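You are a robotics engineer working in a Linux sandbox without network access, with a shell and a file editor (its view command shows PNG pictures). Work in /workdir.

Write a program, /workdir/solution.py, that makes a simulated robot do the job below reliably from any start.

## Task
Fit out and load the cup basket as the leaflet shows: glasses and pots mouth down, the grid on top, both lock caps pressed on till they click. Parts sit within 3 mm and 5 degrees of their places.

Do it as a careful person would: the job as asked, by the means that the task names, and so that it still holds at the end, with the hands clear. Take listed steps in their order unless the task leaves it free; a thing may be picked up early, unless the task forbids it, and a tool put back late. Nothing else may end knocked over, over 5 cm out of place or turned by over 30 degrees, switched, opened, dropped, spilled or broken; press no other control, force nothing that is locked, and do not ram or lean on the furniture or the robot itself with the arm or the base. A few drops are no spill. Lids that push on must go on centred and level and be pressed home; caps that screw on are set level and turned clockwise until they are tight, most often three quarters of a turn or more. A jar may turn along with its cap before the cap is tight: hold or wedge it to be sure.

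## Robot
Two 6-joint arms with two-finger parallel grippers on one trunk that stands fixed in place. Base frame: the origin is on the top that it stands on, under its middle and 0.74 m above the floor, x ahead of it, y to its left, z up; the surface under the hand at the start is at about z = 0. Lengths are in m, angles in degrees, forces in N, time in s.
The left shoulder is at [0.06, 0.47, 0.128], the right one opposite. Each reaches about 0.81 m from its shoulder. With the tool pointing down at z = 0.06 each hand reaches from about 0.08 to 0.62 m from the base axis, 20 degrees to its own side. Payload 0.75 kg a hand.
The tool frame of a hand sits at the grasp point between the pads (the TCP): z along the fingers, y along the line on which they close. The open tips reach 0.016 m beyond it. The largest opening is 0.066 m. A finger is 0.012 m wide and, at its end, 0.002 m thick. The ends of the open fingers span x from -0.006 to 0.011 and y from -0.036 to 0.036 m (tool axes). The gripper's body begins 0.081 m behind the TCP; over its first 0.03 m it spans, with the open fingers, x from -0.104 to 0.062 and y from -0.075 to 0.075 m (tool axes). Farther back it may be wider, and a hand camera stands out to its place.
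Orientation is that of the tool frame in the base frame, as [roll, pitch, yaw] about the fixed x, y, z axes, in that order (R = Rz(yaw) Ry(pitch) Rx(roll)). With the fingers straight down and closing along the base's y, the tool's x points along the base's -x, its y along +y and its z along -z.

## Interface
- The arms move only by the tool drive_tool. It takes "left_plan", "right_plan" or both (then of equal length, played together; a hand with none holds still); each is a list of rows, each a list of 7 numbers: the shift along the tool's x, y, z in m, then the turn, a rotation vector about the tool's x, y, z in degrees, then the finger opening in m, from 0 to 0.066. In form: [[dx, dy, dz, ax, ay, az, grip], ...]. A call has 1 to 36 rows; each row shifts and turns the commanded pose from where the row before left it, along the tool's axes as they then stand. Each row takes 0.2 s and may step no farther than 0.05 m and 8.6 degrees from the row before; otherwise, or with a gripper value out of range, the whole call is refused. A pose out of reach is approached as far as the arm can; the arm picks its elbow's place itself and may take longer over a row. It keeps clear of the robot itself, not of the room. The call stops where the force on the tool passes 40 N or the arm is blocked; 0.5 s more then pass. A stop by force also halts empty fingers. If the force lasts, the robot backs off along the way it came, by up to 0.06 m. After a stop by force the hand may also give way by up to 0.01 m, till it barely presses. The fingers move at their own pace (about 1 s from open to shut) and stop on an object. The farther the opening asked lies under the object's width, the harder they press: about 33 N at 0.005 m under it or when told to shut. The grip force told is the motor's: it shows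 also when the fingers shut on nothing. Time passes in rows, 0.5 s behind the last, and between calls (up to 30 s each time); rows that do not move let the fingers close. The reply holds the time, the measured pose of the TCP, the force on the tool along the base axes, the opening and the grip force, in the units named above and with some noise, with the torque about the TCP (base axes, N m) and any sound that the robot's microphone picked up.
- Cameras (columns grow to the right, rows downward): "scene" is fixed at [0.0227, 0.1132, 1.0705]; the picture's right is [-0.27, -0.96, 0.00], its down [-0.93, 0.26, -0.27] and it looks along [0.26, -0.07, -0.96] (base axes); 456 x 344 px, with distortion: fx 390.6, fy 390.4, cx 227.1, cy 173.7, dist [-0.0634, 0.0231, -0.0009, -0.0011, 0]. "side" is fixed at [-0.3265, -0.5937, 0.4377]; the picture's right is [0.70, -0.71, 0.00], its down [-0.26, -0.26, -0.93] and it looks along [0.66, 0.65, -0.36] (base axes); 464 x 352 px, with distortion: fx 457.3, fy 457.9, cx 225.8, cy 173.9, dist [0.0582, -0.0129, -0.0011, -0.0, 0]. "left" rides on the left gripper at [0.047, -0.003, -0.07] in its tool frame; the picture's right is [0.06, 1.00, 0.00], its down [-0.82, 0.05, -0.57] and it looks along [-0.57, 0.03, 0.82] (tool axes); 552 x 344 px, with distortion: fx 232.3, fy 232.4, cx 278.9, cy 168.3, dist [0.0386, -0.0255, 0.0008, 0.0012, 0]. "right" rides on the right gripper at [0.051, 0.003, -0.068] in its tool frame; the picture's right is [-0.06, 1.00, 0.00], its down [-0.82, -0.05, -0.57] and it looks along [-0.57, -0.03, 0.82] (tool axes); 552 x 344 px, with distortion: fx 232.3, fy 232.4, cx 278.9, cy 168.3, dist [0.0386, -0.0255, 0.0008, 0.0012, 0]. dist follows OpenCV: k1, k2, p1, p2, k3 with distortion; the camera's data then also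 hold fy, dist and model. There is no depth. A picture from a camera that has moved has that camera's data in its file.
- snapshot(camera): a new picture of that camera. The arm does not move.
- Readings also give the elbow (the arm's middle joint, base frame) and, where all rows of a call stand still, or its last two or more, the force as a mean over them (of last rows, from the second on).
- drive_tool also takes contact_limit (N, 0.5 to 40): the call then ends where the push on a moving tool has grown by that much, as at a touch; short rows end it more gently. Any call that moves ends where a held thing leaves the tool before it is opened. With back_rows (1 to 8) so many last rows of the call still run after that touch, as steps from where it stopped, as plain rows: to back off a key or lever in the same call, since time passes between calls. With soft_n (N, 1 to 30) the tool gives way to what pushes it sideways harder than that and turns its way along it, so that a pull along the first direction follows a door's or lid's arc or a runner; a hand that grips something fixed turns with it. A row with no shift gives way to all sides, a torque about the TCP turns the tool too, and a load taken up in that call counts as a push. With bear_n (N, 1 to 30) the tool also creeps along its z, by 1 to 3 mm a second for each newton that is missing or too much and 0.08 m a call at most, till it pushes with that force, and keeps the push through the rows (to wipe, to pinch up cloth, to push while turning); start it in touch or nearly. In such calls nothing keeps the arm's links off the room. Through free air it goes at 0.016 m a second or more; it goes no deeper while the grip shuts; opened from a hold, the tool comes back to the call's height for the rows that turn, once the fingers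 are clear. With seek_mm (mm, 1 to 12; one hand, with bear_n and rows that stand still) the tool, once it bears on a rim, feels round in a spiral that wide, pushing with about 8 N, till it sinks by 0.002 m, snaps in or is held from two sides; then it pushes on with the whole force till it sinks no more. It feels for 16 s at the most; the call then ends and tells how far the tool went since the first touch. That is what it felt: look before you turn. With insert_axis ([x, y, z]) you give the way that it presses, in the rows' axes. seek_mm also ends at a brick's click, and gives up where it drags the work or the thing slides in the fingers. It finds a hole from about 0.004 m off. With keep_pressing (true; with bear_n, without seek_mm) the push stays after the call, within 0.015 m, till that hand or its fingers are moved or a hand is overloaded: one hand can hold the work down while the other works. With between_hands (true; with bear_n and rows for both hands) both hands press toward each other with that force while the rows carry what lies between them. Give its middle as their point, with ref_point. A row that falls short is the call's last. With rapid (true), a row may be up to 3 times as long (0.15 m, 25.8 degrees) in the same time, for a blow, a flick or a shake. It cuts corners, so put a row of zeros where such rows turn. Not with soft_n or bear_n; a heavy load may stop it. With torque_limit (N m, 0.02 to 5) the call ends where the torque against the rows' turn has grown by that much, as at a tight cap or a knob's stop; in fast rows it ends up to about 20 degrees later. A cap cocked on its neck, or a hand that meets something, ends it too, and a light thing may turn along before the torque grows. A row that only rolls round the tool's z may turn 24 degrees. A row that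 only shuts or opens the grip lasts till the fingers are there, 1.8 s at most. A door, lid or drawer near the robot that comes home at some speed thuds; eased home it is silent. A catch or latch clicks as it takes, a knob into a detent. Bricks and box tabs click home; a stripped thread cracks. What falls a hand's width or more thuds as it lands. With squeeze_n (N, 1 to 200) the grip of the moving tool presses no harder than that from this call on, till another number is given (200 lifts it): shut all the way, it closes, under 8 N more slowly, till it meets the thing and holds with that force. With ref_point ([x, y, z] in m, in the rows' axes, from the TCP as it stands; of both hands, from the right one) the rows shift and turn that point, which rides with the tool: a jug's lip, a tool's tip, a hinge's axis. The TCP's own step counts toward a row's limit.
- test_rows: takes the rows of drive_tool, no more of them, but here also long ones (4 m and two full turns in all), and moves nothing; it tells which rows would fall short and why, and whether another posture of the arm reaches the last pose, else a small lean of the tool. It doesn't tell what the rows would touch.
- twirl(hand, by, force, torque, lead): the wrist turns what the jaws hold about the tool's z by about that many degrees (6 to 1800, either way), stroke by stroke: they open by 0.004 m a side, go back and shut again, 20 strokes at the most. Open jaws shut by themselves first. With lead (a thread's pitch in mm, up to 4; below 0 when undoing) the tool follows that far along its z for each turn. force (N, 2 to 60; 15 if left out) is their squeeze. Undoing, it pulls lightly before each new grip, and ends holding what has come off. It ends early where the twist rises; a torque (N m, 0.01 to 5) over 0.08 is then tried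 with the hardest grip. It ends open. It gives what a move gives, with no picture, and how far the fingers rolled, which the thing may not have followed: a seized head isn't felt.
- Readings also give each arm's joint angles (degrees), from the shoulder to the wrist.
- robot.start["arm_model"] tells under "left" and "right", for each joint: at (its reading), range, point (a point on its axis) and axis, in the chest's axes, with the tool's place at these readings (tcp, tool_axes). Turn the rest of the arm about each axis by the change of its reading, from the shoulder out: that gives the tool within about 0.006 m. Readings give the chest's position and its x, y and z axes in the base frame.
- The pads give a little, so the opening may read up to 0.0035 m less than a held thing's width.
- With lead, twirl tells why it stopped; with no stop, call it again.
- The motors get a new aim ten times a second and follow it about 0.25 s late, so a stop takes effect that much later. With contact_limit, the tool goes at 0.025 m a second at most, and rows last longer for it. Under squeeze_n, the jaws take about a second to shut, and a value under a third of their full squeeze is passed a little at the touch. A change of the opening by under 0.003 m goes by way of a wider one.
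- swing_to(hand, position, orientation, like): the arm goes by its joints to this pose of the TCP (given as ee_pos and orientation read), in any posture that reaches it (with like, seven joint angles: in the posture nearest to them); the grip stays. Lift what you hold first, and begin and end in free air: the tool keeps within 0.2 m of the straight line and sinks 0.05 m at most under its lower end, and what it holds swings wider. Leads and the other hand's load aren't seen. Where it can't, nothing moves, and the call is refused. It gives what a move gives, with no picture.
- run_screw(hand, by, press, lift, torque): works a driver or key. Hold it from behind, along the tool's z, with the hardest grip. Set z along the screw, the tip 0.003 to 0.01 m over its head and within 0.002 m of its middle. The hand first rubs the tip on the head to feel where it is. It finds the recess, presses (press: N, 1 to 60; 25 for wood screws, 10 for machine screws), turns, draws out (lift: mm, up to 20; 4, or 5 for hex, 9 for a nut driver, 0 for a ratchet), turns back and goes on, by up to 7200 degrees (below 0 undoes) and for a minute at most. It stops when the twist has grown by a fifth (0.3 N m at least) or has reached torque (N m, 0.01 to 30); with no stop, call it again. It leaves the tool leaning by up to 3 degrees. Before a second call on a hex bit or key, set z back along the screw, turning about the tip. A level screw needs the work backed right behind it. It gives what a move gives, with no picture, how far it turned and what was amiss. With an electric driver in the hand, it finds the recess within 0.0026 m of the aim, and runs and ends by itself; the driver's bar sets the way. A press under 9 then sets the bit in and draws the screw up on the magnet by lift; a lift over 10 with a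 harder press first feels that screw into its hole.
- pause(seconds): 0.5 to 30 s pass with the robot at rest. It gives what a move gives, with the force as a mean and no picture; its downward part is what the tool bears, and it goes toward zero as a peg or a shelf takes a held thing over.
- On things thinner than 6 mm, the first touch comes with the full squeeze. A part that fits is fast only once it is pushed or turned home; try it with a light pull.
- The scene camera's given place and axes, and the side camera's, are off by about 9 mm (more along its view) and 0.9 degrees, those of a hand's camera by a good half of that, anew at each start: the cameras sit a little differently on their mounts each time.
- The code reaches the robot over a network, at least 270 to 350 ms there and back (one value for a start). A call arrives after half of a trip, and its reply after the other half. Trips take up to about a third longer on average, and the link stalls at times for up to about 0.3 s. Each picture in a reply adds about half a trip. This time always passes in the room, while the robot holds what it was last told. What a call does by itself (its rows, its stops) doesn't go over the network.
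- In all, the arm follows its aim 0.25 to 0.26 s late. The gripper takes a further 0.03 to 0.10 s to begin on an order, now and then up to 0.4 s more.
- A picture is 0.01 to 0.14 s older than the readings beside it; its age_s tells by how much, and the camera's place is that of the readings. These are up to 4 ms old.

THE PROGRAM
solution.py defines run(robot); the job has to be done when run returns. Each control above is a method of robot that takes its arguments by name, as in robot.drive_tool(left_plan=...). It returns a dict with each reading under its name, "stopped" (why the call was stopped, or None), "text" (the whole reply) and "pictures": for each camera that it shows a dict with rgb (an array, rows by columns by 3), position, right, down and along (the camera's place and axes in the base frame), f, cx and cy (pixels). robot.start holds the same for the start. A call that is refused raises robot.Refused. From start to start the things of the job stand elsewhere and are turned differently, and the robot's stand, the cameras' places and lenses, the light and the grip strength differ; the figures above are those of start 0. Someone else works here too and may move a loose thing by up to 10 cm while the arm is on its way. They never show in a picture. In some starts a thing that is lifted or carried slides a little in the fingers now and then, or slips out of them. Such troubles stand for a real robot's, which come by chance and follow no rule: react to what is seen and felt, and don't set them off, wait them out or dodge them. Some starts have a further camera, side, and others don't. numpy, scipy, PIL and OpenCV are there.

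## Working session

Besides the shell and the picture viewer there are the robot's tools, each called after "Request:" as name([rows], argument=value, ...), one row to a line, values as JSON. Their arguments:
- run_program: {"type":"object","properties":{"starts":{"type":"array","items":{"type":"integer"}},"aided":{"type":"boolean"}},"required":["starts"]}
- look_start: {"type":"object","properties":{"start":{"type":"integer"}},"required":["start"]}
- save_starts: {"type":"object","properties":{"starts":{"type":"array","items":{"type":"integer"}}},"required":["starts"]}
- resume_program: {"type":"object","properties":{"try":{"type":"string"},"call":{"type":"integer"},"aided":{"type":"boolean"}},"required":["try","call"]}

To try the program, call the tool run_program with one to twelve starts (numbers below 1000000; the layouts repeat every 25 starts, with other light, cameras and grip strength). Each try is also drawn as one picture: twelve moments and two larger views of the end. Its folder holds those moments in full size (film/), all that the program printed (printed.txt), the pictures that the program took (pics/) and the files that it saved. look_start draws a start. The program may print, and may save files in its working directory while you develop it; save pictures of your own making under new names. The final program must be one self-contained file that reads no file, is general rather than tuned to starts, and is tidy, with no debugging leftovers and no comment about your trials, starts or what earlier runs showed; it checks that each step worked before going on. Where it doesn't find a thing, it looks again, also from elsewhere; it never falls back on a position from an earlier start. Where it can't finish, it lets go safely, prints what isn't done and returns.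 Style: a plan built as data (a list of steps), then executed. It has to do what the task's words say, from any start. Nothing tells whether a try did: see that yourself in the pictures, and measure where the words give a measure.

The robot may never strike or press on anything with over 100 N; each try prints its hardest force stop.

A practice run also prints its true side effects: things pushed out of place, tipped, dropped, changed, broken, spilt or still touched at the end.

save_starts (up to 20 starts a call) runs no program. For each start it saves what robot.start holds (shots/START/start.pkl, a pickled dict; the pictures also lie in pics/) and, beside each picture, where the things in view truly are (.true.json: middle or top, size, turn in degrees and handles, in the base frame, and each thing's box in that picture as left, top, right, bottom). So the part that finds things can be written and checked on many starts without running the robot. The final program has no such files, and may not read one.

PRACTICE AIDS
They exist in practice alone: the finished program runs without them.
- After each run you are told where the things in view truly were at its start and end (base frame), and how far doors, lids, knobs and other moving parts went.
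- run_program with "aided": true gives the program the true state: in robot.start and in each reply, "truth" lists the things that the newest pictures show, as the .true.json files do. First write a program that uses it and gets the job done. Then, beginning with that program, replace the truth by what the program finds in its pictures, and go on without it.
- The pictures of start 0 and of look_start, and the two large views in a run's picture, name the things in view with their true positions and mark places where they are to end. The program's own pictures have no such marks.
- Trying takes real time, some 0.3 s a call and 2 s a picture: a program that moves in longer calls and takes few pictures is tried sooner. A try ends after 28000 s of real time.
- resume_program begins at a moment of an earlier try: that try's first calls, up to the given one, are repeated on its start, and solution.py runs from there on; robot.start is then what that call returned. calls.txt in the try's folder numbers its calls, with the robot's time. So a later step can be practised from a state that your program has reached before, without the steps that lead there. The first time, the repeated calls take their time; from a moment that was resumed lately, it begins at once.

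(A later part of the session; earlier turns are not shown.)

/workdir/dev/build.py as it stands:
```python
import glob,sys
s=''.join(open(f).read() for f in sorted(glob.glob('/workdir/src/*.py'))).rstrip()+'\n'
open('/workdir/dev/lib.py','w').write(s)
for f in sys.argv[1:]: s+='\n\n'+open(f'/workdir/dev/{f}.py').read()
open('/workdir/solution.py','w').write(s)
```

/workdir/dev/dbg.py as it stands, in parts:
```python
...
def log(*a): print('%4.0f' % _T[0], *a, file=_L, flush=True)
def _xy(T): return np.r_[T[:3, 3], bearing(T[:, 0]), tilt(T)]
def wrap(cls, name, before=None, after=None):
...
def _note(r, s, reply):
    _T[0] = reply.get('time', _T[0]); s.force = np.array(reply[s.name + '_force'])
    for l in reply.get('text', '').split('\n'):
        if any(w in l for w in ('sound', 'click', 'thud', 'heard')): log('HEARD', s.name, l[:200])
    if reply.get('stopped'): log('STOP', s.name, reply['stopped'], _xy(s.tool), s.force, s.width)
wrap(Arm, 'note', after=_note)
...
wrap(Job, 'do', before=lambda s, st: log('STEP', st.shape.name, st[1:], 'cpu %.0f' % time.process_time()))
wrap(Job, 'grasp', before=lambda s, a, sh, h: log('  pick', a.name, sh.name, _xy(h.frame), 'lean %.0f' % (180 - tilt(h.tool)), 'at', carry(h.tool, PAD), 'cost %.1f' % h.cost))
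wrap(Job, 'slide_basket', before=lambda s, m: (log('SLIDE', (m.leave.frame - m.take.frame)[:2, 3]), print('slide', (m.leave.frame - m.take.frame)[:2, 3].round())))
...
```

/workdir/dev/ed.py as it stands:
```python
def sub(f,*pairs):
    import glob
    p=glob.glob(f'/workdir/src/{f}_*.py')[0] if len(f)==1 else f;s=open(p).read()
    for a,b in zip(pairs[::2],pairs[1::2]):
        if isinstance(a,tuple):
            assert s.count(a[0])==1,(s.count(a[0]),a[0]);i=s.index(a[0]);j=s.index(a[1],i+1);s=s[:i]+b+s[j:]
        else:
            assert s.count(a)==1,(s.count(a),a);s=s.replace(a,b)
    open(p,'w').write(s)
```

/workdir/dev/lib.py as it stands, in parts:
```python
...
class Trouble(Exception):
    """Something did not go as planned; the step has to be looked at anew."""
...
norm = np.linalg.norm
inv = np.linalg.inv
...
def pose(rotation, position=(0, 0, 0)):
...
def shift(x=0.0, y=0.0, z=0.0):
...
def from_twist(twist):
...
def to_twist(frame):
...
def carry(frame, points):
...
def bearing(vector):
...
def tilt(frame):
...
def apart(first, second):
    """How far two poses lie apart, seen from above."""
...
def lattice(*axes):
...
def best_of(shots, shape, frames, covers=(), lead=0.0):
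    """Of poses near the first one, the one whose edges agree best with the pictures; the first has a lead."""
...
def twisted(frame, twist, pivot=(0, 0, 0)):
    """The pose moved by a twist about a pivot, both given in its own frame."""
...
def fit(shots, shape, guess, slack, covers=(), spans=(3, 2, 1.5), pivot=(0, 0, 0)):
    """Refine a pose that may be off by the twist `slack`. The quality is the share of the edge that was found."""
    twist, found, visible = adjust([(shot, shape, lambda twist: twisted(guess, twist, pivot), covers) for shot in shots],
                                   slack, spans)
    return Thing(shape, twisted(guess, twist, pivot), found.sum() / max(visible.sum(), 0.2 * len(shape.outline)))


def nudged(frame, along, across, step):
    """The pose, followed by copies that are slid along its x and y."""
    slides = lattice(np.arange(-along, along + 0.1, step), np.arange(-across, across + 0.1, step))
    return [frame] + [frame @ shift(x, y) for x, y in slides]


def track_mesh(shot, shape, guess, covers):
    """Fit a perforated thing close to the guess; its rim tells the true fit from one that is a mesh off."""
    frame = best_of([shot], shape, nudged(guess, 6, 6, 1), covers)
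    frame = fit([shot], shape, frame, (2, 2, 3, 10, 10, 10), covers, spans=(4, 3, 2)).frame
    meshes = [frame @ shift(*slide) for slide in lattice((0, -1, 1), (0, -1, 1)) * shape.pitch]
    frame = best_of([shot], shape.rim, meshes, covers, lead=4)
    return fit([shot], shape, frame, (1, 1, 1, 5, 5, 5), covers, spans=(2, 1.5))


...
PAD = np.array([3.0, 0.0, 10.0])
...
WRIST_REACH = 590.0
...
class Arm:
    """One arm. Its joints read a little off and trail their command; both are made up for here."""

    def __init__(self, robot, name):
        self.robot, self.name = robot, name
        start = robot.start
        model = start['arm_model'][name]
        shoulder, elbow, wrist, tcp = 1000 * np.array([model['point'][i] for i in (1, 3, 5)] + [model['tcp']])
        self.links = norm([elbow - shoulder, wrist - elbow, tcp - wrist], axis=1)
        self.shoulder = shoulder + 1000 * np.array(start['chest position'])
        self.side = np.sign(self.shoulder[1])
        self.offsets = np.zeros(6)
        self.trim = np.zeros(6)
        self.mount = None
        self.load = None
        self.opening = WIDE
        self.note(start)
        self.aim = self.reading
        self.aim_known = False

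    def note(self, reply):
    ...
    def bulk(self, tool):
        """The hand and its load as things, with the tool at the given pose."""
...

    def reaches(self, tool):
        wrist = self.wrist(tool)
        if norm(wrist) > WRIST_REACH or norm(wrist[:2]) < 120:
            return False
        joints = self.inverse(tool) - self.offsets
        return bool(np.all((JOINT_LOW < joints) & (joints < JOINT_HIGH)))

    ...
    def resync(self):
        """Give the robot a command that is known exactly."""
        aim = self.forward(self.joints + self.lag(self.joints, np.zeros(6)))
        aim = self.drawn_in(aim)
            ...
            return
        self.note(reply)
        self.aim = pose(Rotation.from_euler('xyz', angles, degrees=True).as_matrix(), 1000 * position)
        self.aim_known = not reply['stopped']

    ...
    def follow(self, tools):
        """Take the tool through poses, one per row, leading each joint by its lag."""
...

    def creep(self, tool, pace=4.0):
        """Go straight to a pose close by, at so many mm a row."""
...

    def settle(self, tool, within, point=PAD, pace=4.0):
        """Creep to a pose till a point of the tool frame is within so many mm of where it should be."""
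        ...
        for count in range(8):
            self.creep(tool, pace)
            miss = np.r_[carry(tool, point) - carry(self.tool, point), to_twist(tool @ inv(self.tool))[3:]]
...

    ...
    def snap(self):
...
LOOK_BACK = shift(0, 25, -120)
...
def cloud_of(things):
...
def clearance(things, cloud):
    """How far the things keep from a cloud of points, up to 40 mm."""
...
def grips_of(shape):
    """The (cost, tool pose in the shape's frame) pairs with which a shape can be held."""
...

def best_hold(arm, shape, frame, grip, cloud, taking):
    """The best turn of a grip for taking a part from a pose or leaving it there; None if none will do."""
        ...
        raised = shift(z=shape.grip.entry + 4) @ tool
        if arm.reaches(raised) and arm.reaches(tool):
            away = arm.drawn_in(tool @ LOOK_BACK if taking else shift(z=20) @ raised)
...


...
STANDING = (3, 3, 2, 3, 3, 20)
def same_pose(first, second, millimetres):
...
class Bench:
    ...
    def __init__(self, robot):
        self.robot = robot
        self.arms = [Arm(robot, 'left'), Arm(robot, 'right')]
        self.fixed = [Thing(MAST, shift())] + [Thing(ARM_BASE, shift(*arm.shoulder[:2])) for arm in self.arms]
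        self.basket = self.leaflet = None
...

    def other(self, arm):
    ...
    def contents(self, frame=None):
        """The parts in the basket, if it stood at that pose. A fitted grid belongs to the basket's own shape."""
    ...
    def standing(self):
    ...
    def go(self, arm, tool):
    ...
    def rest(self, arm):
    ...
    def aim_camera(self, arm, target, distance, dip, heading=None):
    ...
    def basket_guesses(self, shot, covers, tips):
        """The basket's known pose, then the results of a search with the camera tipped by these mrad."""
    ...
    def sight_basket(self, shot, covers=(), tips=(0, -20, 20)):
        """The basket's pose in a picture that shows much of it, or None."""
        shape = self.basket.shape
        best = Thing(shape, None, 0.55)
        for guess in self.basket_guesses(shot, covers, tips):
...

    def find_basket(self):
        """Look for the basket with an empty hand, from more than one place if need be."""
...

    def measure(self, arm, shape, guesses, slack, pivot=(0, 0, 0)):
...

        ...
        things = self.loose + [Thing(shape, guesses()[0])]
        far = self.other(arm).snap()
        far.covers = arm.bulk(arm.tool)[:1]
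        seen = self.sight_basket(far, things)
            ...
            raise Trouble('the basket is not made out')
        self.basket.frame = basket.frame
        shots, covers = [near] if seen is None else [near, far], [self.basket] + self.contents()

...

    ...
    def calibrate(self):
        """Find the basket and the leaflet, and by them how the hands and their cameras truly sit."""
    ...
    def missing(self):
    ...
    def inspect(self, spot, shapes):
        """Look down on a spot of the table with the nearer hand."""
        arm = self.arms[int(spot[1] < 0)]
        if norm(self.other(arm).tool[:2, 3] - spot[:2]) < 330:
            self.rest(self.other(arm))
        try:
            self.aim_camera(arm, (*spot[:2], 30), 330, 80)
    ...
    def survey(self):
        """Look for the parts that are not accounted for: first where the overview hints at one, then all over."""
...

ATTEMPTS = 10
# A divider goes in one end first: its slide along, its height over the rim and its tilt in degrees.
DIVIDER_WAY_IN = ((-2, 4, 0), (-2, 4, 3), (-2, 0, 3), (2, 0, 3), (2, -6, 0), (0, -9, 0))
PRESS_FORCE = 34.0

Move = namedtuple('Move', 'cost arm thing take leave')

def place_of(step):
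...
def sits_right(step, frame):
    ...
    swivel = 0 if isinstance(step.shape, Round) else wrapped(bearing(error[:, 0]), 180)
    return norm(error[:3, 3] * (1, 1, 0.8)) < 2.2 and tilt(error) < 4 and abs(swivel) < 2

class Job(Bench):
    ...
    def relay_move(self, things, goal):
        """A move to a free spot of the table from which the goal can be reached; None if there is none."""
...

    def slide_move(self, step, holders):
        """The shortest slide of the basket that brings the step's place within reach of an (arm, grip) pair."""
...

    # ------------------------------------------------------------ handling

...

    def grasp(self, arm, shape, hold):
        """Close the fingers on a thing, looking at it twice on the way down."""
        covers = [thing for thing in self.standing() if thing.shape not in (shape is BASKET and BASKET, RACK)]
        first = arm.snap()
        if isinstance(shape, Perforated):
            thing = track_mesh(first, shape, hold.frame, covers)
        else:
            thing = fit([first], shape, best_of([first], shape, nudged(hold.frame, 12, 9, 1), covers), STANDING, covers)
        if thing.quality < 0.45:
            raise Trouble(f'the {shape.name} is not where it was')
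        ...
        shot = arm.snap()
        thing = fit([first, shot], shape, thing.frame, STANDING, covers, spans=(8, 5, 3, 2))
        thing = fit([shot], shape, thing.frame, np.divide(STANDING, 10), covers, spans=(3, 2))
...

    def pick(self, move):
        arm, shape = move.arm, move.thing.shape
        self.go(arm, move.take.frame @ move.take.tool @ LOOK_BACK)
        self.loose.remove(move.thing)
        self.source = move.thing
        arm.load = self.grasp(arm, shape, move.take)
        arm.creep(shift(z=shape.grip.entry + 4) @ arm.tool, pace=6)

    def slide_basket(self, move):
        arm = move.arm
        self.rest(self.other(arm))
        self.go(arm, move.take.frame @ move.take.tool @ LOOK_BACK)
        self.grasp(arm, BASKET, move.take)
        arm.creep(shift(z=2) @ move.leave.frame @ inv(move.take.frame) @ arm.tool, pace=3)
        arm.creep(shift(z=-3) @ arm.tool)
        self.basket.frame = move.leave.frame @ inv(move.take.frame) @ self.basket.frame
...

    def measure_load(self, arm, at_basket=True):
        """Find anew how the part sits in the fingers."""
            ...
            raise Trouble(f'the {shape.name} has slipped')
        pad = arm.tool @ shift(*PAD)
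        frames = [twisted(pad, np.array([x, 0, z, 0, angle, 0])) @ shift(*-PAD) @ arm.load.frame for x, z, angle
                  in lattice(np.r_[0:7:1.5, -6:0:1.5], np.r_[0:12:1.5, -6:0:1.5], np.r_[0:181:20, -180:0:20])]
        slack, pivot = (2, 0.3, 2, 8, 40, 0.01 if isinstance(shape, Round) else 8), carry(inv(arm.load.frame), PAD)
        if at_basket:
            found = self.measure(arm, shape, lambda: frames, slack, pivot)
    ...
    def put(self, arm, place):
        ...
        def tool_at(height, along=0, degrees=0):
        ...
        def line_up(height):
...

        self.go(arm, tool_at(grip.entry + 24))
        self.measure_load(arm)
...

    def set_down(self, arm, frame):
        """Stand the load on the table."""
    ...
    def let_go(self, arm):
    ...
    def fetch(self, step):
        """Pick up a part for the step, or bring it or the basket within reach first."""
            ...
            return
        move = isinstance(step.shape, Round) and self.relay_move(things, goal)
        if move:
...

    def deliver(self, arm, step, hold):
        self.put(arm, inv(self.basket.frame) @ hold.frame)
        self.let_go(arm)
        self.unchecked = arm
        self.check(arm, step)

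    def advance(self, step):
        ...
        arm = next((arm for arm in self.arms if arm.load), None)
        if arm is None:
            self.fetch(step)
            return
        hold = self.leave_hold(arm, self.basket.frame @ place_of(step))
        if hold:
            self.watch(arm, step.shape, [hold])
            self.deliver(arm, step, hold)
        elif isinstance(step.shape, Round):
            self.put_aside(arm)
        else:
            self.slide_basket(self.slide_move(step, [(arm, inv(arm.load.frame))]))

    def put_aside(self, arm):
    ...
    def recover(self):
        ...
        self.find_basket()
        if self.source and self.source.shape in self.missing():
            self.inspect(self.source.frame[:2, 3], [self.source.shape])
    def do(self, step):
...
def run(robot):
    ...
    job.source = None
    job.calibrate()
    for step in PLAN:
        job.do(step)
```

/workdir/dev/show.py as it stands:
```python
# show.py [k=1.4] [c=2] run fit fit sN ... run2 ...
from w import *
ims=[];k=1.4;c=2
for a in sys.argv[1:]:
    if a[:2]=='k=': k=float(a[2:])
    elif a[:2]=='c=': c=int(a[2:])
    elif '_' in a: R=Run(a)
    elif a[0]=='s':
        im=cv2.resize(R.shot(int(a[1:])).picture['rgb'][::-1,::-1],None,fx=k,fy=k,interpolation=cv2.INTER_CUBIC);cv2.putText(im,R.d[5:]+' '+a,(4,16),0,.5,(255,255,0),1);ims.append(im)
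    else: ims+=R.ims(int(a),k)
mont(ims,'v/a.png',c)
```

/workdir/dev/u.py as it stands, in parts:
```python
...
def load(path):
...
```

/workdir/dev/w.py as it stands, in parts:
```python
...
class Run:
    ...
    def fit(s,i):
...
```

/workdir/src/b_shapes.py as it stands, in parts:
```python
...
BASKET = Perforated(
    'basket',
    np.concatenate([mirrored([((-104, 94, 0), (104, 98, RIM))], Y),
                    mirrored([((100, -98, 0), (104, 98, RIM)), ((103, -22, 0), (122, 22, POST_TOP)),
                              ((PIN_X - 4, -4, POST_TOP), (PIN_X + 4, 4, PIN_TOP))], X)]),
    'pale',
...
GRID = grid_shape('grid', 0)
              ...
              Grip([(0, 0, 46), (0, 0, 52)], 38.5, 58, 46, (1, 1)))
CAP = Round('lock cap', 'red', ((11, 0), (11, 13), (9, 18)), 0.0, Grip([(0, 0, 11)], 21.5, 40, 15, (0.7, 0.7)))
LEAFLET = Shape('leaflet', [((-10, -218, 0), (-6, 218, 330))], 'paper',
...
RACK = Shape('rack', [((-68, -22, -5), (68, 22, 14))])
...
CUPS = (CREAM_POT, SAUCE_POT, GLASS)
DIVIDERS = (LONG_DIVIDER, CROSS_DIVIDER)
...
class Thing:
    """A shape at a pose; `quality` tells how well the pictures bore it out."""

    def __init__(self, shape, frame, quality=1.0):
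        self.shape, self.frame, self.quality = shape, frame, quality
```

```bash
cd /workdir && cat > dev/t.py <<'EOF'
from ed import sub
sub('b', "((11, 0), (11, 13), (9, 18))", "((10.9, 0), (10.9, 11.7), (9.1, 17.9))",
'''    """A shape at a pose; `quality` tells how well the pictures bore it out."""

    def __init__(self, shape, frame, quality=1.0):
        self.shape, self.frame, self.quality = shape, frame, quality
''','''    """A shape at a pose. Pictures bore out `support` of its edge points, which is the share `quality`."""

    def __init__(self, shape, frame, quality=1.0, support=0):
        self.shape, self.frame, self.quality, self.support = shape, frame, quality, support
''')
sub('c',
'''    """Refine a pose that may be off by the twist `slack`. The quality is the share of the edge that was found."""''',
'''    """Refine a pose that may be off by the twist `slack`."""''',
"found.sum() / max(visible.sum(), 0.2 * len(shape.outline)))", "found.sum() / max(visible.sum(), 0.2 * len(shape.outline)), found.sum())",
('def nudged(', 'def track_mesh'), '''def slid(frame, slides):
    """Copies of the pose, slid along its own axes."""
    frames = np.tile(frame, (len(slides), 1, 1))
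    frames[:, :3, 3] = carry(frame, slides)
    return frames


def around_zero(low, high, step):
    return np.r_[0:high + step / 2:step, -step:low - step / 2:-step]


def nudged(frame, along, across, step):
    """The pose, followed by copies that are slid along its x and y."""
    return slid(frame, lattice(around_zero(-along, along, step), around_zero(-across, across, step), (0,)))


''')
sub('d',
'''    def __init__(self, robot, name):
        self.robot, self.name = robot, name
''','''    def __init__(self, robot, name, pair):
        self.robot, self.name, self.pair = robot, name, pair
''',
'''            return
        self.note(reply)
''','''            return
        for arm in self.pair:
            arm.note(reply)
''',
'''                self.note(reply)
                heard''','''                for arm in self.pair:
                    arm.note(reply)
                heard''',
('    def creep(', '    def settle('), '''    def creep(self, *stations, pace=4.0):
        """Go straight to each of some poses close by, at so many mm a row."""
        tools = []
        for start, end in zip((self.tool, *stations), stations):
            twist = to_twist(inv(start) @ end)
            count = 1 + int(max(norm(twist[:3]), norm(twist[3:]) / 8) / pace)
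            tools += [start @ from_twist(twist * (i + 1) / count) for i in range(count)]
        return self.follow(tools)

''',
"self.creep(tool, pace)", "self.creep(tool, pace=pace)",
'''    def reaches(self, tool):
        wrist = self.wrist(tool)
        if norm(wrist) > WRIST_REACH or''','''    def reaches(self, tool, spare=0.0):
        wrist = self.wrist(tool)
        if norm(wrist) > WRIST_REACH - spare or''')
sub('e', "def best_hold(arm, shape, frame, grip, cloud, taking):", "def best_hold(arm, shape, frame, grip, cloud, taking, spare=0.0):",
"if arm.reaches(raised) and", "if arm.reaches(raised, spare) and")
sub('f',
"        self.arms = [Arm(robot, 'left'), Arm(robot, 'right')]\n", "        self.arms = []\n        self.arms += [Arm(robot, name, self.arms) for name in ('left', 'right')]\n",
('        shape = self.basket.shape\n        best = Thing(shape, None, 0.55)', '    def find_basket'),
'''        shape, best = self.basket.shape, (0, None)
        for guess in self.basket_guesses(shot, covers, tips):
            things = [*covers, *self.contents(guess)]
            basket = track_mesh(shot, shape, guess, things)
            rim = fit([shot], shape.rim, basket.frame, [0.01] * 6, things, spans=(1.5,))
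            if min(rim.quality, basket.quality) > 0.55:
                best = max(best, (rim.quality * basket.support, basket.frame), key=lambda option: option[0])
            if min(rim.quality, basket.quality + 0.1) > 0.78:
                break
        return best[1]

''',
('        far = self.other(arm).snap()\n', '        self.basket.frame = basket.frame\n'),
'''        near, far = arm.snap(), self.other(arm).snap()
        far.covers = arm.bulk(arm.tool)[:1]
        seen = self.sight_basket(far, things)
        if seen is not None and not same_pose(seen, self.basket.frame, 10):
            raise Trouble('the basket has been moved')
        basket = max((track_mesh(near, self.basket.shape, guess, things + self.contents(guess))
                      for guess in (self.basket.frame, seen) if guess is not None), key=lambda thing: thing.quality)
        if basket.quality < 0.55:
            if shape is not GRID and seen is None:
                raise Trouble('the basket is not made out')
            basket.frame = self.basket.frame
        if seen is not None:
            far.frame = basket.frame @ inv(seen) @ far.frame
''')
sub('g',
('    def slide_move(', '    # ------------------------------------------------------------ handling'),
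'''    def slide_to(self, offset):
        """A way to slide the basket to so many mm from where it first stood; None if there is none."""
        slide = shift(*self.home + offset - self.basket.frame[:2, 3])
        others = cloud_of(self.fixed + self.rack + self.loose + [self.leaflet])
        path = [Thing(BASKET, shift(*share * slide[:2, 3]) @ self.basket.frame) for share in (0.25, 0.5, 0.75, 1)]
        if clearance(path, others) < min(clearance([self.basket], others) - 1, 12):
            return None
        cloud, moves = cloud_of([thing for thing in self.standing() if thing is not self.basket]), []
        for arm, (cost, grip) in itertools.product([arm for arm in self.arms if not arm.load], grips_of(BASKET)):
            take = best_hold(arm, BASKET, self.basket.frame, grip, cloud, taking=True)
            if take and arm.reaches(slide @ take.frame @ grip):
                moves.append(Move(cost + take.cost, arm, self.basket, take, take._replace(frame=slide @ take.frame)))
        return min(moves, key=lambda move: move.cost, default=None)

    def slide_move(self, step, holders):
        """The slide that brings the step's place within reach of an (arm, grip) pair; None if there is none."""
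        others = cloud_of(self.fixed + self.rack + self.loose + [self.leaflet])
        carried = cloud_of([self.basket] + self.contents())
        offsets = lattice(range(-150, 151, 10), range(-150, 151, 10))
        for offset in sorted(offsets[norm(offsets, axis=1) < (SLIDE_LIMIT if step.shape in CUPS else 150)], key=norm):
            slide = shift(*self.home + offset - self.basket.frame[:2, 3])
            goal, cloud = slide @ self.basket.frame @ place_of(step), np.vstack([others, carry(slide, carried)])
            if any(best_hold(arm, step.shape, goal, grip, cloud, taking=False, spare=15) for arm, grip in holders):
                move = self.slide_to(offset)
                if move:
                    return move
        return None

''',
"PRESS_FORCE = 34.0\n", "PRESS_FORCE = 34.0\nSLIDE_LIMIT = 42.0\n",
'''    def grasp(self, arm, shape, hold):
        """Close the fingers on a thing, looking at it twice on the way down."""
        covers = [thing for thing in self.standing() if thing.shape not in (shape is BASKET and BASKET, RACK)]
        first = arm.snap()
        if isinstance(shape, Perforated):
            thing = track_mesh(first, shape, hold.frame, covers)
        else:
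            thing = fit([first], shape, best_of([first], shape, nudged(hold.frame, 12, 9, 1), covers), STANDING, covers)
''','''    def grasp(self, move):
        """Close the fingers on a thing, looking at it on the way down; returns it as the hand holds it."""
        arm, shape, hold, looks = move.arm, move.thing.shape, move.take, []
        covers = [thing for thing in self.standing() if thing is not move.thing and thing.shape is not RACK]
        if shape in DIVIDERS:
            self.aim_camera(arm, carry(hold.frame, 25 * Z), 230, 62, bearing(hold.frame[:, 1]))
            looks.append(arm.snap())
        self.go(arm, hold.frame @ hold.tool @ LOOK_BACK)
        looks.append(arm.snap())
        self.loose = [thing for thing in self.loose if thing is not move.thing]
        if isinstance(shape, Perforated):
            thing = track_mesh(looks[0], shape, hold.frame, covers)
        else:
            guesses = nudged(hold.frame, 24 if shape in DIVIDERS else 12, 12, 1.2)
            thing = fit(looks, shape, best_of(looks, shape, guesses, covers), STANDING, covers)
''',
"fit([first, shot], shape", "fit(looks + [shot], shape",
('    def pick(', '    def measure_load'), '''    def pick(self, move):
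        self.source = move.thing
        move.arm.load = self.grasp(move)
        move.arm.creep(shift(z=move.thing.shape.grip.entry + 4) @ move.arm.tool, pace=6)

    def slide_basket(self, move):
        arm, slide = move.arm, move.leave.frame @ inv(move.take.frame)
        self.rest(self.other(arm))
        self.grasp(move)
        arm.creep(slide @ arm.tool, pace=3)
        self.basket.frame = slide @ self.basket.frame
        self.let_go(arm)
        self.find_basket()

''',
('        pad = arm.tool @ shift(*PAD)\n', '        if at_basket:'),
'''        pivot, swing = carry(inv(arm.load.frame), PAD), 0 if shape is CAP else 180
        along = 7.5 if isinstance(shape, Round) else 15
        slides = lattice(around_zero(-along, along, 1.5), (0,), around_zero(-12, 6, 1.5))
        frames = np.concatenate([slid(twisted(arm.tool @ arm.load.frame, np.r_[0, 0, 0, angle * Y], pivot), slides)
                                 for angle in around_zero(-swing, swing, 20)])
        slack = (2, 0.3, 2, 8, 5 + swing / 5, 0.01 if isinstance(shape, Round) else 8)
''',
('        self.go(arm, tool_at(grip.entry + 24))', '    def set_down'),
'''        def goes_in():
            line_up(grip.entry + 4)
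            way = DIVIDER_WAY_IN if shape in DIVIDERS else ((0, -8, 0),)
            arm.creep(*[tool_at(grip.entry + height, along, degrees) for along, height, degrees in way], pace=2)
            miss = self.miss(arm, place)
            return miss[2] + abs(miss[4]) * shape.radius / 1000 < grip.entry - 3

        self.go(arm, tool_at(grip.entry + 24))
        self.measure_load(arm)
        if shape in CUPS:
            line_up(grip.entry + 4)
            line_up(5)
        elif not any(goes_in() for _ in range(3)):
            raise Trouble(f'the {shape.name} does not go in')
        if shape is CAP:
            self.press(arm, tool_at(2))
        else:
            arm.creep(tool_at(-1.5), pace=3)

    def press(self, arm, tool):
        """Push down from the pose, a little harder each time, till the cap has clicked; then ease off."""
        heard = ''
        for depth in range(0, 40, 2):
            clicked = 'snap' in heard or 'click' in heard
            heard += arm.follow([shift(z=-depth) @ tool])
            if clicked or arm.force[2] > PRESS_FORCE:
                break
        arm.creep(arm.tool)

''',
('        move = isinstance(step.shape, Round) and self.relay_move', '    def deliver'),
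'''        clouds = [cloud_of([other for other in self.standing() if other is not thing]) for thing in things]
        holders = [(arm, grip) for arm in self.arms for _, grip in grips_of(step.shape) if any(
            best_hold(arm, step.shape, thing.frame, grip, cloud, taking=True) for thing, cloud in zip(things, clouds))]
        move = step.shape is not CAP and self.slide_move(step, holders)
        if move:
            self.slide_basket(move)
            return
        move = isinstance(step.shape, Round) and self.relay_move(things, goal)
        if not move:
            raise Trouble(f'the {step.shape.name} or its place is out of reach')
        self.rest(self.other(move.arm))
        self.pick(move)
        self.set_down(move.arm, move.leave.frame)

''',
'''        elif isinstance(step.shape, Round):
            self.put_aside(arm)
        else:
            self.slide_basket(self.slide_move(step, [(arm, inv(arm.load.frame))]))
''','''            return
        move = step.shape is not CAP and self.slide_move(step, [(arm, inv(arm.load.frame))])
        if move:
            self.slide_basket(move)
        else:
            self.put_aside(arm)
''',
'''        if arm is None:
            self.fetch(step)
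''','''        if arm is None:
            strayed = step.shape in CUPS and norm(self.basket.frame[:2, 3] - self.home) > SLIDE_LIMIT + 4
            move = strayed and self.slide_to(np.zeros(2))
            if move:
                self.slide_basket(move)
            self.fetch(step)
''',
"    job.calibrate()\n", "    job.calibrate()\n    job.home = job.basket.frame[:2, 3]\n")
sub('dev/dbg.py', "before=lambda s, a, sh, h: log('  pick', a.name, sh.name, _xy(h.frame), 'lean %.0f' % (180 - tilt(h.tool)), 'at', carry(h.tool, PAD), 'cost %.1f' % h.cost))",
"before=lambda s, m: log('  pick', m.arm.name, m.thing.shape.name, _xy(m.take.frame), 'lean %.0f' % (180 - tilt(m.take.tool)), 'at', carry(m.take.tool, PAD), 'cost %.1f' % m.cost))\n"
"wrap(Arm, 'creep', after=lambda r, s, *t, **k: log('     creep', s.name, to_twist(inv(t[-1] @ s.load.frame) @ s.tool @ s.load.frame) if s.load else to_twist(inv(t[-1]) @ s.tool), 'F', s.force, 'trim', 1000 * s.trim))",
"        if any(w in l for w in ('sound', 'click', 'thud', 'heard')): log('HEARD', s.name, l[:200])\n    if reply.get('stopped')",
"        if s.name == 'left' and any(w in l for w in ('sound', 'click', 'thud', 'heard')): log('HEARD', l[:200])\n    if reply.get('stopped')")
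EOF
./py dev/t.py; sed -i 's/track_mesh\\|sight_basket\\|detect/track_mesh\\|sight_basket\\|detect\\|creep/' lg; python3 dev/build.py dbg t1; ./py -c "
from w import *
print(around_zero(-12,6,1.5), around_zero(0,0,20))"
```

```text
[  0.    1.5   3.    4.5   6.   -1.5  -3.   -4.5  -6.   -7.5  -9.  -10.5 -12. ] [0.]
```

Request:
run_program(starts=[7,2,11,0,13,1], aided=true)

```text
start 7: the program ran to its end; ended at 627 s after 328 calls; force stops 0; side effects: none; picture: runs/023_start7/film.png
truly, at the start (base frame, m): 
truly, at the end (base frame, m): 
slide [-30.  51.]
386 the cross divider is not where it was
end t=625 cpu=77 shots=126

start 2: the program ran to its end; ended at 561 s after 326 calls; force stops 0; side effects: none; picture: runs/023_start2/film.png
truly, at the start (base frame, m): 
truly, at the end (base frame, m): 
slide [-20.  20.]
slide [-33.  44.]
end t=560 cpu=33 shots=125

start 11: the program ran to its end; ended at 541 s after 307 calls; force stops 0; side effects: none; picture: runs/023_start11/film.png
truly, at the start (base frame, m): 
truly, at the end (base frame, m): 
slide [-11.  61.]
end t=540 cpu=40 shots=120

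start 0: the program ran to its end; ended at 528 s after 309 calls; force stops 0; side effects: none; picture: runs/023_start0/film.png
truly, at the start (base frame, m): 
truly, at the end (base frame, m): 
end t=526 cpu=45 shots=120

start 13: the program ran to its end; ended at 592 s after 370 calls; force stops 0; side effects: none; picture: runs/023_start13/film.png
truly, at the start (base frame, m): 
truly, at the end (base frame, m): 
390 something is in the way of the right hand
418 something is in the way of the right hand
446 something is in the way of the right hand
end t=591 cpu=29 shots=130

start 1: the program ran to its end; ended at 546 s after 344 calls; force stops 0; side effects: none; picture: runs/023_start1/film.png
truly, at the start (base frame, m): 
truly, at the end (base frame, m): 
slide [ 0. 30.]
482 the lock cap is not where it was
end t=545 cpu=39 shots=126
```

```bash
cd /workdir
for r in 7 2 11 0 13 1; do echo == $r; grep -h "CAL\|CHECK\|HEARD\|STOP" runs/023_start$r/log.txt | cut -c1-130; awk '/miss/{print}' runs/023_start$r/log.txt | wc -l; done; ./lg 023_start13 368 392 | cut -c1-150; awk '$1>=384 && $1<=390' runs/023_start13/log.txt | grep creep
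```

```text
== 7
  93 CAL [array([ 25.,   2., -11., -72.,  -9., -51.]), array([ 29.,  -3.,  -2., -56., -51.,  85.])] [414.4 -37.3   1.6 -89.9   0.1
 204   CHECK long divider [ 0.5  0.2  0.4 10.   0.2 -1.5] True
 259   CHECK long divider [ 1.3  0.7  0.4 22.3 -0.4 -3.1] True
 370   CHECK cross divider [ 1.7  0.2  0.3 19.2 -0.3 -3.2] True
 454   CHECK cross divider [-0.5  0.1  0.9  4.   1.2 -1.5] True
 517   CHECK grid [ 0.6  0.6  2.1 -1.6  2.3 -1.8] True
 563 HEARD heard: snap
 571   CHECK lock cap [-0.9 -0.8  1.2  9.7  1.4  0.1] True
 617 HEARD heard: snap
 625   CHECK lock cap [-0.9 -0.3  1.1  4.2  5.3 -0.3] True
18
== 2
  55 CAL [array([-14.,   2.,   5.,  25., -11., -59.]), array([-14.,  -0.,  -2.,  41.,  20.,  -3.])] [412.8 -60.1   1.2 -92.3   0.3
 200   CHECK long divider [-0.7  0.2  0.3 10.7 -0.2 -1.4] True
 253   CHECK long divider [-0.7  0.   0.3 16.2  1.7 -1.4] True
 349   CHECK cross divider [ 0.6 -0.1  0.4 -3.  -2.5 -2. ] True
 407   CHECK cross divider [ 0.  -0.3  0.6  0.6  1.4  0. ] True
 457   CHECK grid [ 0.7  0.5  2.1 -8.4  1.   1.6] True
 504 HEARD heard: snap
 512   CHECK lock cap [-0.5 -0.5  1.3 10.   8.5  0.1] True
 552 HEARD heard: snap
 560   CHECK lock cap [ -0.1  -0.3   1.3  -5.1 -12.2  -0.2] True
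18
== 11
  77 CAL [array([  5.,  -1.,   4., -11., -15., -41.]), array([-11.,   1.,  -1.,  38.,  -9.,  16.])] [388.7 -56.1   2.4 -93.3   0.2
 173   CHECK long divider [ 0.3  0.5  0.4 17.5  0.4 -2.8] True
 224   CHECK long divider [-0.1  0.4  0.5 18.5  0.9  0.5] True
 329   CHECK cross divider [ 1.9  0.4  0.5 14.6 -4.8 -1.9] True
 384   CHECK cross divider [ 0.7 -0.3  0.7  5.   0.7 -0.8] True
 439   CHECK grid [-0.1  1.1  1.9 -3.9  0.8  1.3] True
 484 HEARD heard: snap
 492   CHECK lock cap [-0.2 -0.6  1.4  7.6  8.4  0.1] True
 532 HEARD heard: snap
 540   CHECK lock cap [ 0.2 -1.   0.9  2.5 -7.9 -0.2] True
15
== 0
  77 CAL [array([-24.,  -2.,   2.,  13., -39.,  78.]), array([ -1.,  -4.,  -0., -25.,  35.,  43.])] [ 292.5   60.3    2.1 -105.9  
 184   CHECK long divider [ -0.7  -0.1   0.1 -13.1   6.9   2.3] True
 234   CHECK long divider [ 0.8  0.4  0.7 -5.9  6.   0.4] True
 289   CHECK cross divider [-0.5 -0.3  0.5  8.9  0.4 -0.6] True
 366   CHECK cross divider [-1.2 -0.2  0.8  4.9  0.7 -2. ] True
 417   CHECK grid [ 0.3  0.7  1.8 -8.7  0.3  0. ] True
 462 HEARD heard: snap
 470   CHECK lock cap [-0.7 -0.7  1.7 10.5  8.4  0.2] True
 518 HEARD heard: snap
 526   CHECK lock cap [-0.3 -0.2  1.2  9.2 -6.5 -0.1] True
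19
== 13
  62 CAL [array([-39.,  -6.,  -2.,  68., -29., -57.]), array([ -6.,  -3.,  -5.,  13.,  30., -11.])] [326.1  42.7   2.2  13.4   0.1
 145   CHECK long divider [-0.1 -0.6  0.7  3.6 -0.3  0.2] True
 200   CHECK long divider [ 0.7  0.   0.3  6.4 -0.5 -4.2] True
 259   CHECK cross divider [-1.7 -0.6  0.7 -9.1 -1.4 -1. ] True
 316   CHECK cross divider [ -1.5  -0.5   0.4 -10.3   1.2  -1. ] True
 362   CHECK grid [ 0.8 -0.4  2.   4.6 -1.2 -3.7] True
 500 HEARD heard: snap
 507   CHECK lock cap [-0.7  0.2  1.5  0.2  8.8  0. ] True
 583 HEARD heard: snap
 591   CHECK lock cap [-0.6  0.4  0.9 -4.2  5.1 -0.1] True
17
== 1
  64 CAL [array([-44.,  -7.,   3., 111.,  17., -52.]), array([ 35.,  -5.,  -1., -72.,  21.,  32.])] [349.9 -43.4   2.  -96.4   0. 
 159   CHECK long divider [ 1.   0.4  0.6 10.3  1.7 -0.8] True
 213   CHECK long divider [-0.3  0.9  0.1 17.8  1.5 -2.5] True
 303   CHECK cross divider [ 0.3  0.2  0.1 19.1 -1.8 -3.4] True
 352   CHECK cross divider [ 0.1 -0.2  0.4  9.2  2.2 -0.3] True
 409   CHECK grid [ 0.7  0.1  1.8 -8.1  0.7  1.8] True
 463 HEARD heard: snap
 470   CHECK lock cap [-0.9  0.4  1.4  4.3 12.   0. ] True
 537 HEARD heard: snap
 545   CHECK lock cap [-0.8  0.8  0.7  8.  -3.7  0. ] True
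20
 372   pick right lock cap [ 211.4 -204.1    0.2   -0.     0. ] lean 0 at [ 0.  0. 11.] cost 14.2
 372    go right [ 214.5 -179.1  141.2] [62. 82. 99.  0. 73. 62.]
 375     fit#330 grasp lock cap[95] 60/60 [0.  0.2 1.7 0.3 0.  0. ]
 385    settle right [  2.2   1.3  -0.4  -0.    1.4 -11.3] F [-2.6  3.3  7.7]
 385     fit#331 grasp lock cap[95] 54/60 lock cap[96] 57/60 [-0.4  0.8  1.9 -1.  -1.4  0. ]
 385     fit#332 grasp lock cap[96] 58/60 [ 0.   0.1 -0.1 -0.  -0.   0. ]
 386    settle right [ 1.1 -0.8  0.8  4.3  2.7 -4.3] F [-1.8  1.7  1.2]
 390 TROUBLE something is in the way of the right hand
 384      creep right [  2.5   1.6  -0.5  -0.1   3.2 -13.1] F [-2.5  4.3  8.5] trim [-12.   -6.    8.9  -2.5   3.2  -9. ]
 385      creep right [  2.2   1.3  -0.4  -0.    1.4 -11.3] F [-2.6  3.3  7.7] trim [-12.   -5.9   9.7  -3.7   1.9  -6.3]
 386      creep right [ 1.1 -0.8  0.8  4.3  2.7 -4.3] F [-1.8  1.7  1.2] trim [-12.   -5.9   9.7  -3.7   1.9  -6.3]
 388      creep right [  4.8   7.5  -6.1 -17.8  -1.5  -4.1] F [-6.2  6.5 19.1] trim [-12.   -5.9   9.7  -3.7   1.9  -6.3]
 390      creep right [  5.    7.4  -4.4 -14.3  -5.  -10.9] F [-6.5  7.5 19.4] trim [-12.  -10.1  12.   -7.1  -0.3 -10. ]
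```

View /workdir/runs/023_start13/film.png

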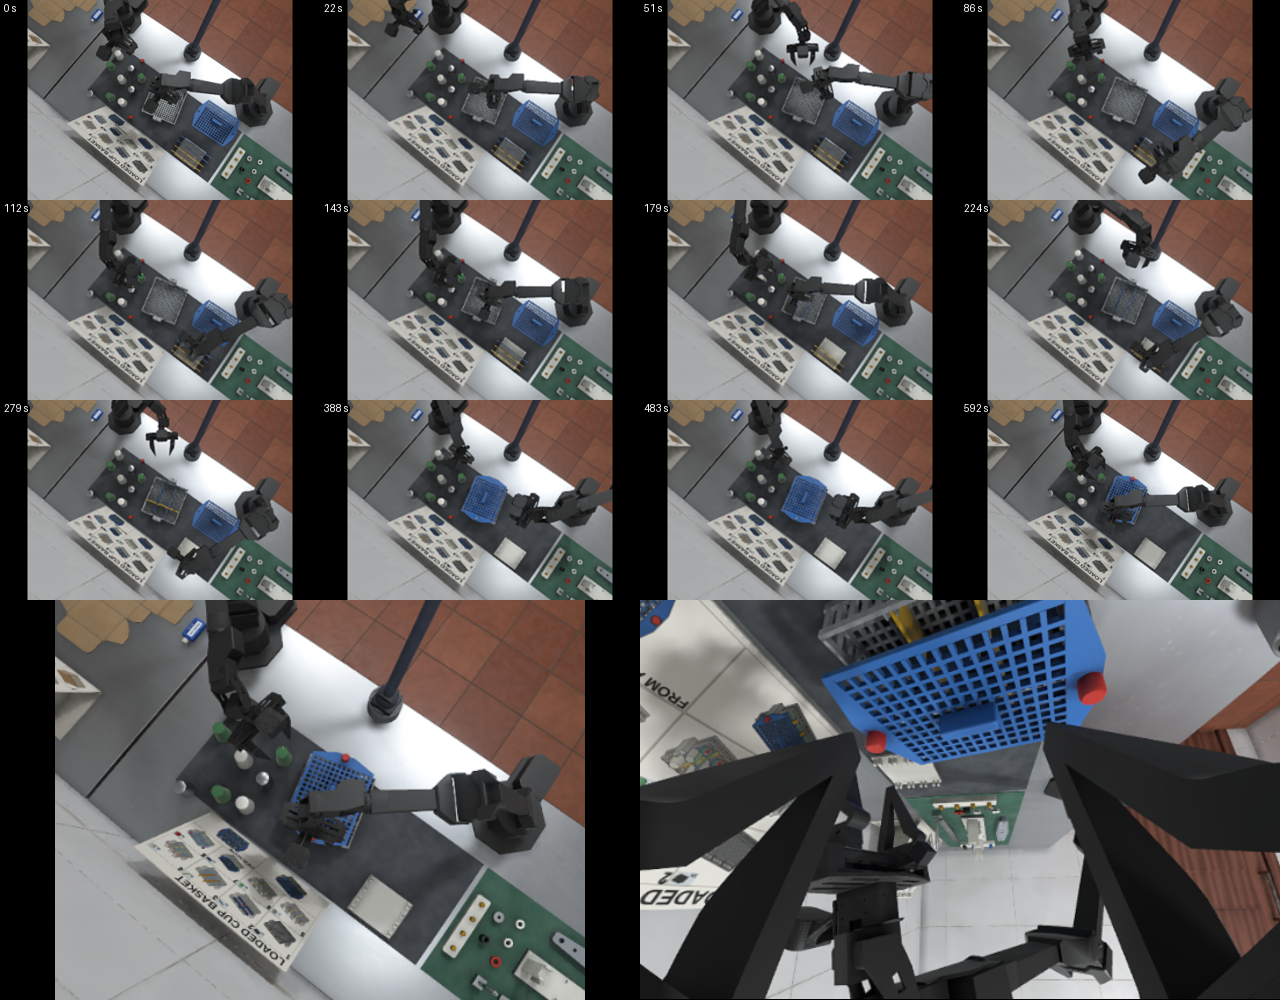

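```bash
cd /workdir && grep MAP runs/023_start13/log.txt | cut -c1-900; ./lg 023_start13 392 480 | grep "pick\|settle\|grip" | cut -c1-120; ./lg 023_start7 375 400 | cut -c1-160; ./lg 023_start1 470 500 | cut -c1-160; ./py dev/show.py k=1.3 c=2 023_start13 331 s97 s98
```

```text
  94 MAP shot glass [ 492. -217.    3.    0.] 0.78; cream pot [ 476. -142.    1.    0.] 1.00; sauce pot [ 543. -311.    3.    0.] 0.54; shot glass [ 350. -331.    2.   -0.] 0.81; cream pot [ 269. -336.   -0.    0.] 0.89; cream pot [ 376. -229.    1.   -0.] 1.00; sauce pot [ 391. -140.    2.   -0.] 0.74; lock cap [ 211. -204.    0.   -0.] 1.00; sauce pot [ 295. -217.    1.   -0.] 0.84; shot glass [ 300. -143.    2.    0.] 0.74; lock cap [513. -57.   2.   0.] 1.00; long divider [434. 322.   9.  89.] 0.96; long divider [464. 321.  10.  89.] 0.76; cross divider [525. 319.   6.  89.] 0.82; cross divider [495. 320.   5.  89.] 0.87; grid [260. 342.   3.  91.] 0.99 missing []
 396    grip right 66.0 65.9 F [-0.2 -0.2 -3.5]
 407   pick right lock cap [ 211.2 -205.5   -1.     0.     0. ] lean 0 at [ 0.  0. 11.] cost 14.1
 413    settle right [-0.3  2.5 -1.1 -3.5 -3.9 -0.9] F [0.  0.5 2.7]
 415    settle right [-0.3  1.1 -0.  -2.2 -1.8 -2.6] F [ 3.4  4.4 -0.7]
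 424    grip right 66.0 65.9 F [ 0.  -1.1 -3. ]
 436   pick right lock cap [ 210.8 -205.7   -0.4    0.     0. ] lean 0 at [ 0.  0. 11.] cost 14.1
 442    settle right [ 1.   1.6 -2.1 -3.2 -5.9  6.1] F [1.  1.6 2. ]
 443    settle right [ 0.6  0.4 -0.2  0.  -4.   6.2] F [-1.  -1.6 -0.5]
 452    grip right 66.0 65.9 F [-0.4  0.4 -2.4]
 464   pick right lock cap [ 211.8 -206.1   -0.4    0.     0. ] lean 0 at [ 0.  0. 11.] cost 14.1
 470    settle right [ 0.1  1.  -1.8 -1.6 -5.8  2.7] F [0.6 0.3 2.2]
 472    settle right [-0.1  0.2  0.4 -2.6 -1.7 -0.8] F [-1.5 -1.1 -0.5]
 376    go right [ 400.7 -141.6  194.6] [ 32.  69.  80.  33.  64. -70.]
 378   pick left cross divider [502.3 248.1   7.3 -71.    0.2] lean 0 at [ 0.  0. 34.] cost 17.6
 378    go left [445.7 229.9 185. ] [-36.  64.  68.   9.  80. -58.]
 381    go left [526.4 253.3 171.4] [-25.  45.  40.   0.  95.  46.]
 386     fit#333 grasp cross divider[82] 0/146 cross divider[83] 0/102 [0. 0. 0. 0. 0. 0.]
 386 TROUBLE the cross divider is not where it was
 386    go right [ 280.  -429.9  228. ] [ 10. 104. 104.   0.  91.  10.]
 391    go left [335.1  93.4 283. ] [-54.  63.  48.  -0.  94.   0.]
 394    go left [280.  430.1 228. ] [-10. 104. 104.   0.  91. -10.]
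 398    go right [ 402.2 -141.2  194.6] [ 32.  69.  79.  33.  64. -70.]
 470    grip left 66.0 65.4 F [-0.7  0.7 -3.2]
 470     fit#388 check covered basket[109] 420/431 lock cap[109] 59/60 lock cap[110] 38/60 [-0.  -0.   0.  -0.1  0.1 -0.  -0.9  0.4  1.4  4.2 12.1 -0. ]
 470     fit#389 check covered basket[109] 420/431 lock cap[109] 59/60 lock cap[110] 38/60 [-0.  -0.   0.  -0.1  0.1 -0.  -0.9  0.4  1.4  4.2 12.1 -0. ]
 470   CHECK lock cap [-0.9  0.4  1.4  4.3 12.   0. ] True
 470 STEP lock cap (113.0, 0, 77.0, 0) cpu 36
 470    go left [280. 430. 228.] [-10. 104. 104.   0.  91. -10.]
 476    go right [ 191.6 -126.5  253.2] [ 83.  93.  96. -28.  65.  56.]
 478   pick left lock cap [309.3 130.8   0.9 -75.    0. ] lean 35 at [ 0.  0. 11.] cost 28.2
 478    go left [314.8 206.9 120.1] [-34.  88. 118. -37.  38.  66.]
 482     fit#390 grasp lock cap[111] 0/60 [0. 0. 0. 0. 0. 0.]
 482 TROUBLE the lock cap is not where it was
 484    go right [ 280. -430.  228.] [ 10. 104. 104.   0.  91.  10.]
 487    go left [297.2  70.1 272.9] [-59.  64.  51.  -0.  92.   0.]
 490    go left [292.8 159.6 279.6] [-53.  68.  56.   0. 108.   1.]
 492    go left [280. 430. 228.] [-10. 104. 104.   0.  91. -10.]
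 496    go right [ 191.1 -126.1  253.2] [ 83.  93.  96. -28.  65.  56.]
 499   pick left lock cap [367.6 148.5   0.  -90.    0. ] lean 35 at [ 0.  0. 11.] cost 28.8
 499    go left [392.6 220.6 119.2] [-22.  73. 100. -40.  56.  89.]
```

View /workdir/v/a.png

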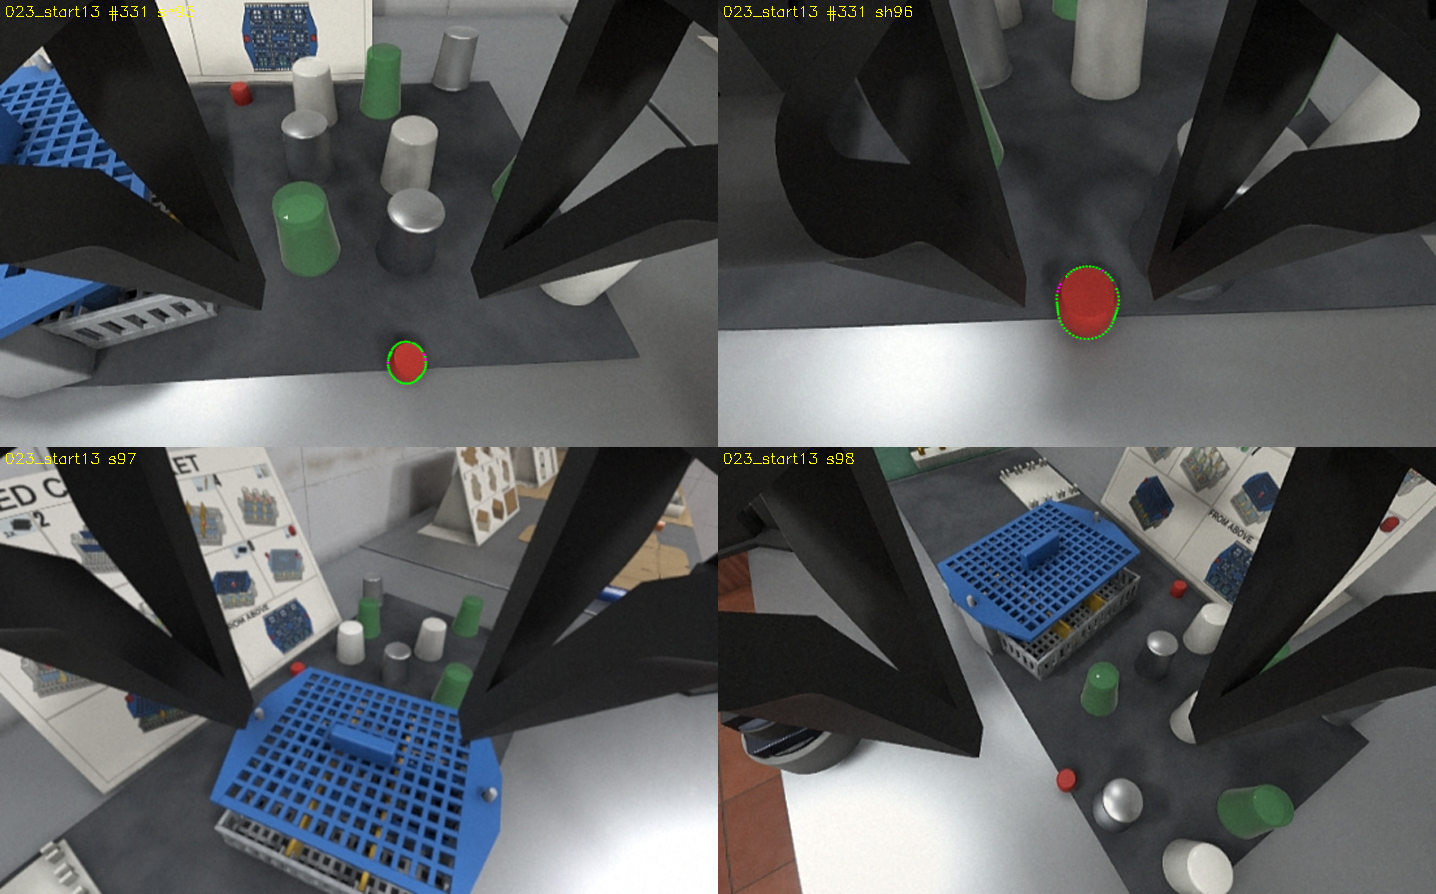

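```bash
cd /workdir && grep MAP runs/023_start7/log.txt | tr ';' '\n' | grep divider; cat > dev/t.py <<'EOF'
from ed import sub
sub('g', ('        if self.source and self.source.shape in', '    def do('),
'''        if self.source:
            near = [thing for thing in self.loose if apart(thing.frame, self.source.frame) < 130]
            self.loose = [thing for thing in self.loose if thing not in near]
            self.inspect(self.source.frame[:2, 3], self.missing())
            self.source = None
        if self.missing():
            self.survey()

''',
"        move.arm.load = self.grasp(move)\n        move.arm.creep(shift(z=move.thing.shape.grip.entry + 4) @ move.arm.tool, pace=6)\n",
"        move.arm.load = self.grasp(move)\n        move.arm.creep(shift(z=move.thing.shape.grip.entry + 4) @ move.arm.tool, pace=6)\n        self.source = None\n",
"    return norm(error[:3, 3] * (1, 1, 0.8)) < 2.2 and tilt(error) < 4 and abs(swivel) < 2",
"    return norm(error[:2, 3]) < (2.1 if step.shape in CUPS else 2.9) and abs(error[2, 3]) < 2.6 and tilt(error) < 4 and abs(swivel) < 2",
"        self.unchecked = arm\n", "", "ATTEMPTS = 10", "ATTEMPTS = 5")
sub('f', "        arm = self.arms[int(spot[1] < 0)]\n", "        arm = self.arms[int(spot[1] < 0)]\n        if arm.load:\n            arm = self.other(arm)\n")
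EOF
./py dev/t.py; python3 dev/build.py dbg
```

```text
 150 MAP long divider [444. 226.   9. 109.] 0.97
 long divider [471. 239.   7. 109.] 0.69
 cross divider [500. 249.   7. 109.] 0.81
 cross divider [529. 259.   7. 109.] 0.81
 cross divider [502. 248.   7. 109.] 0.77
 cross divider [531. 258.   7. 109.] 0.79
```

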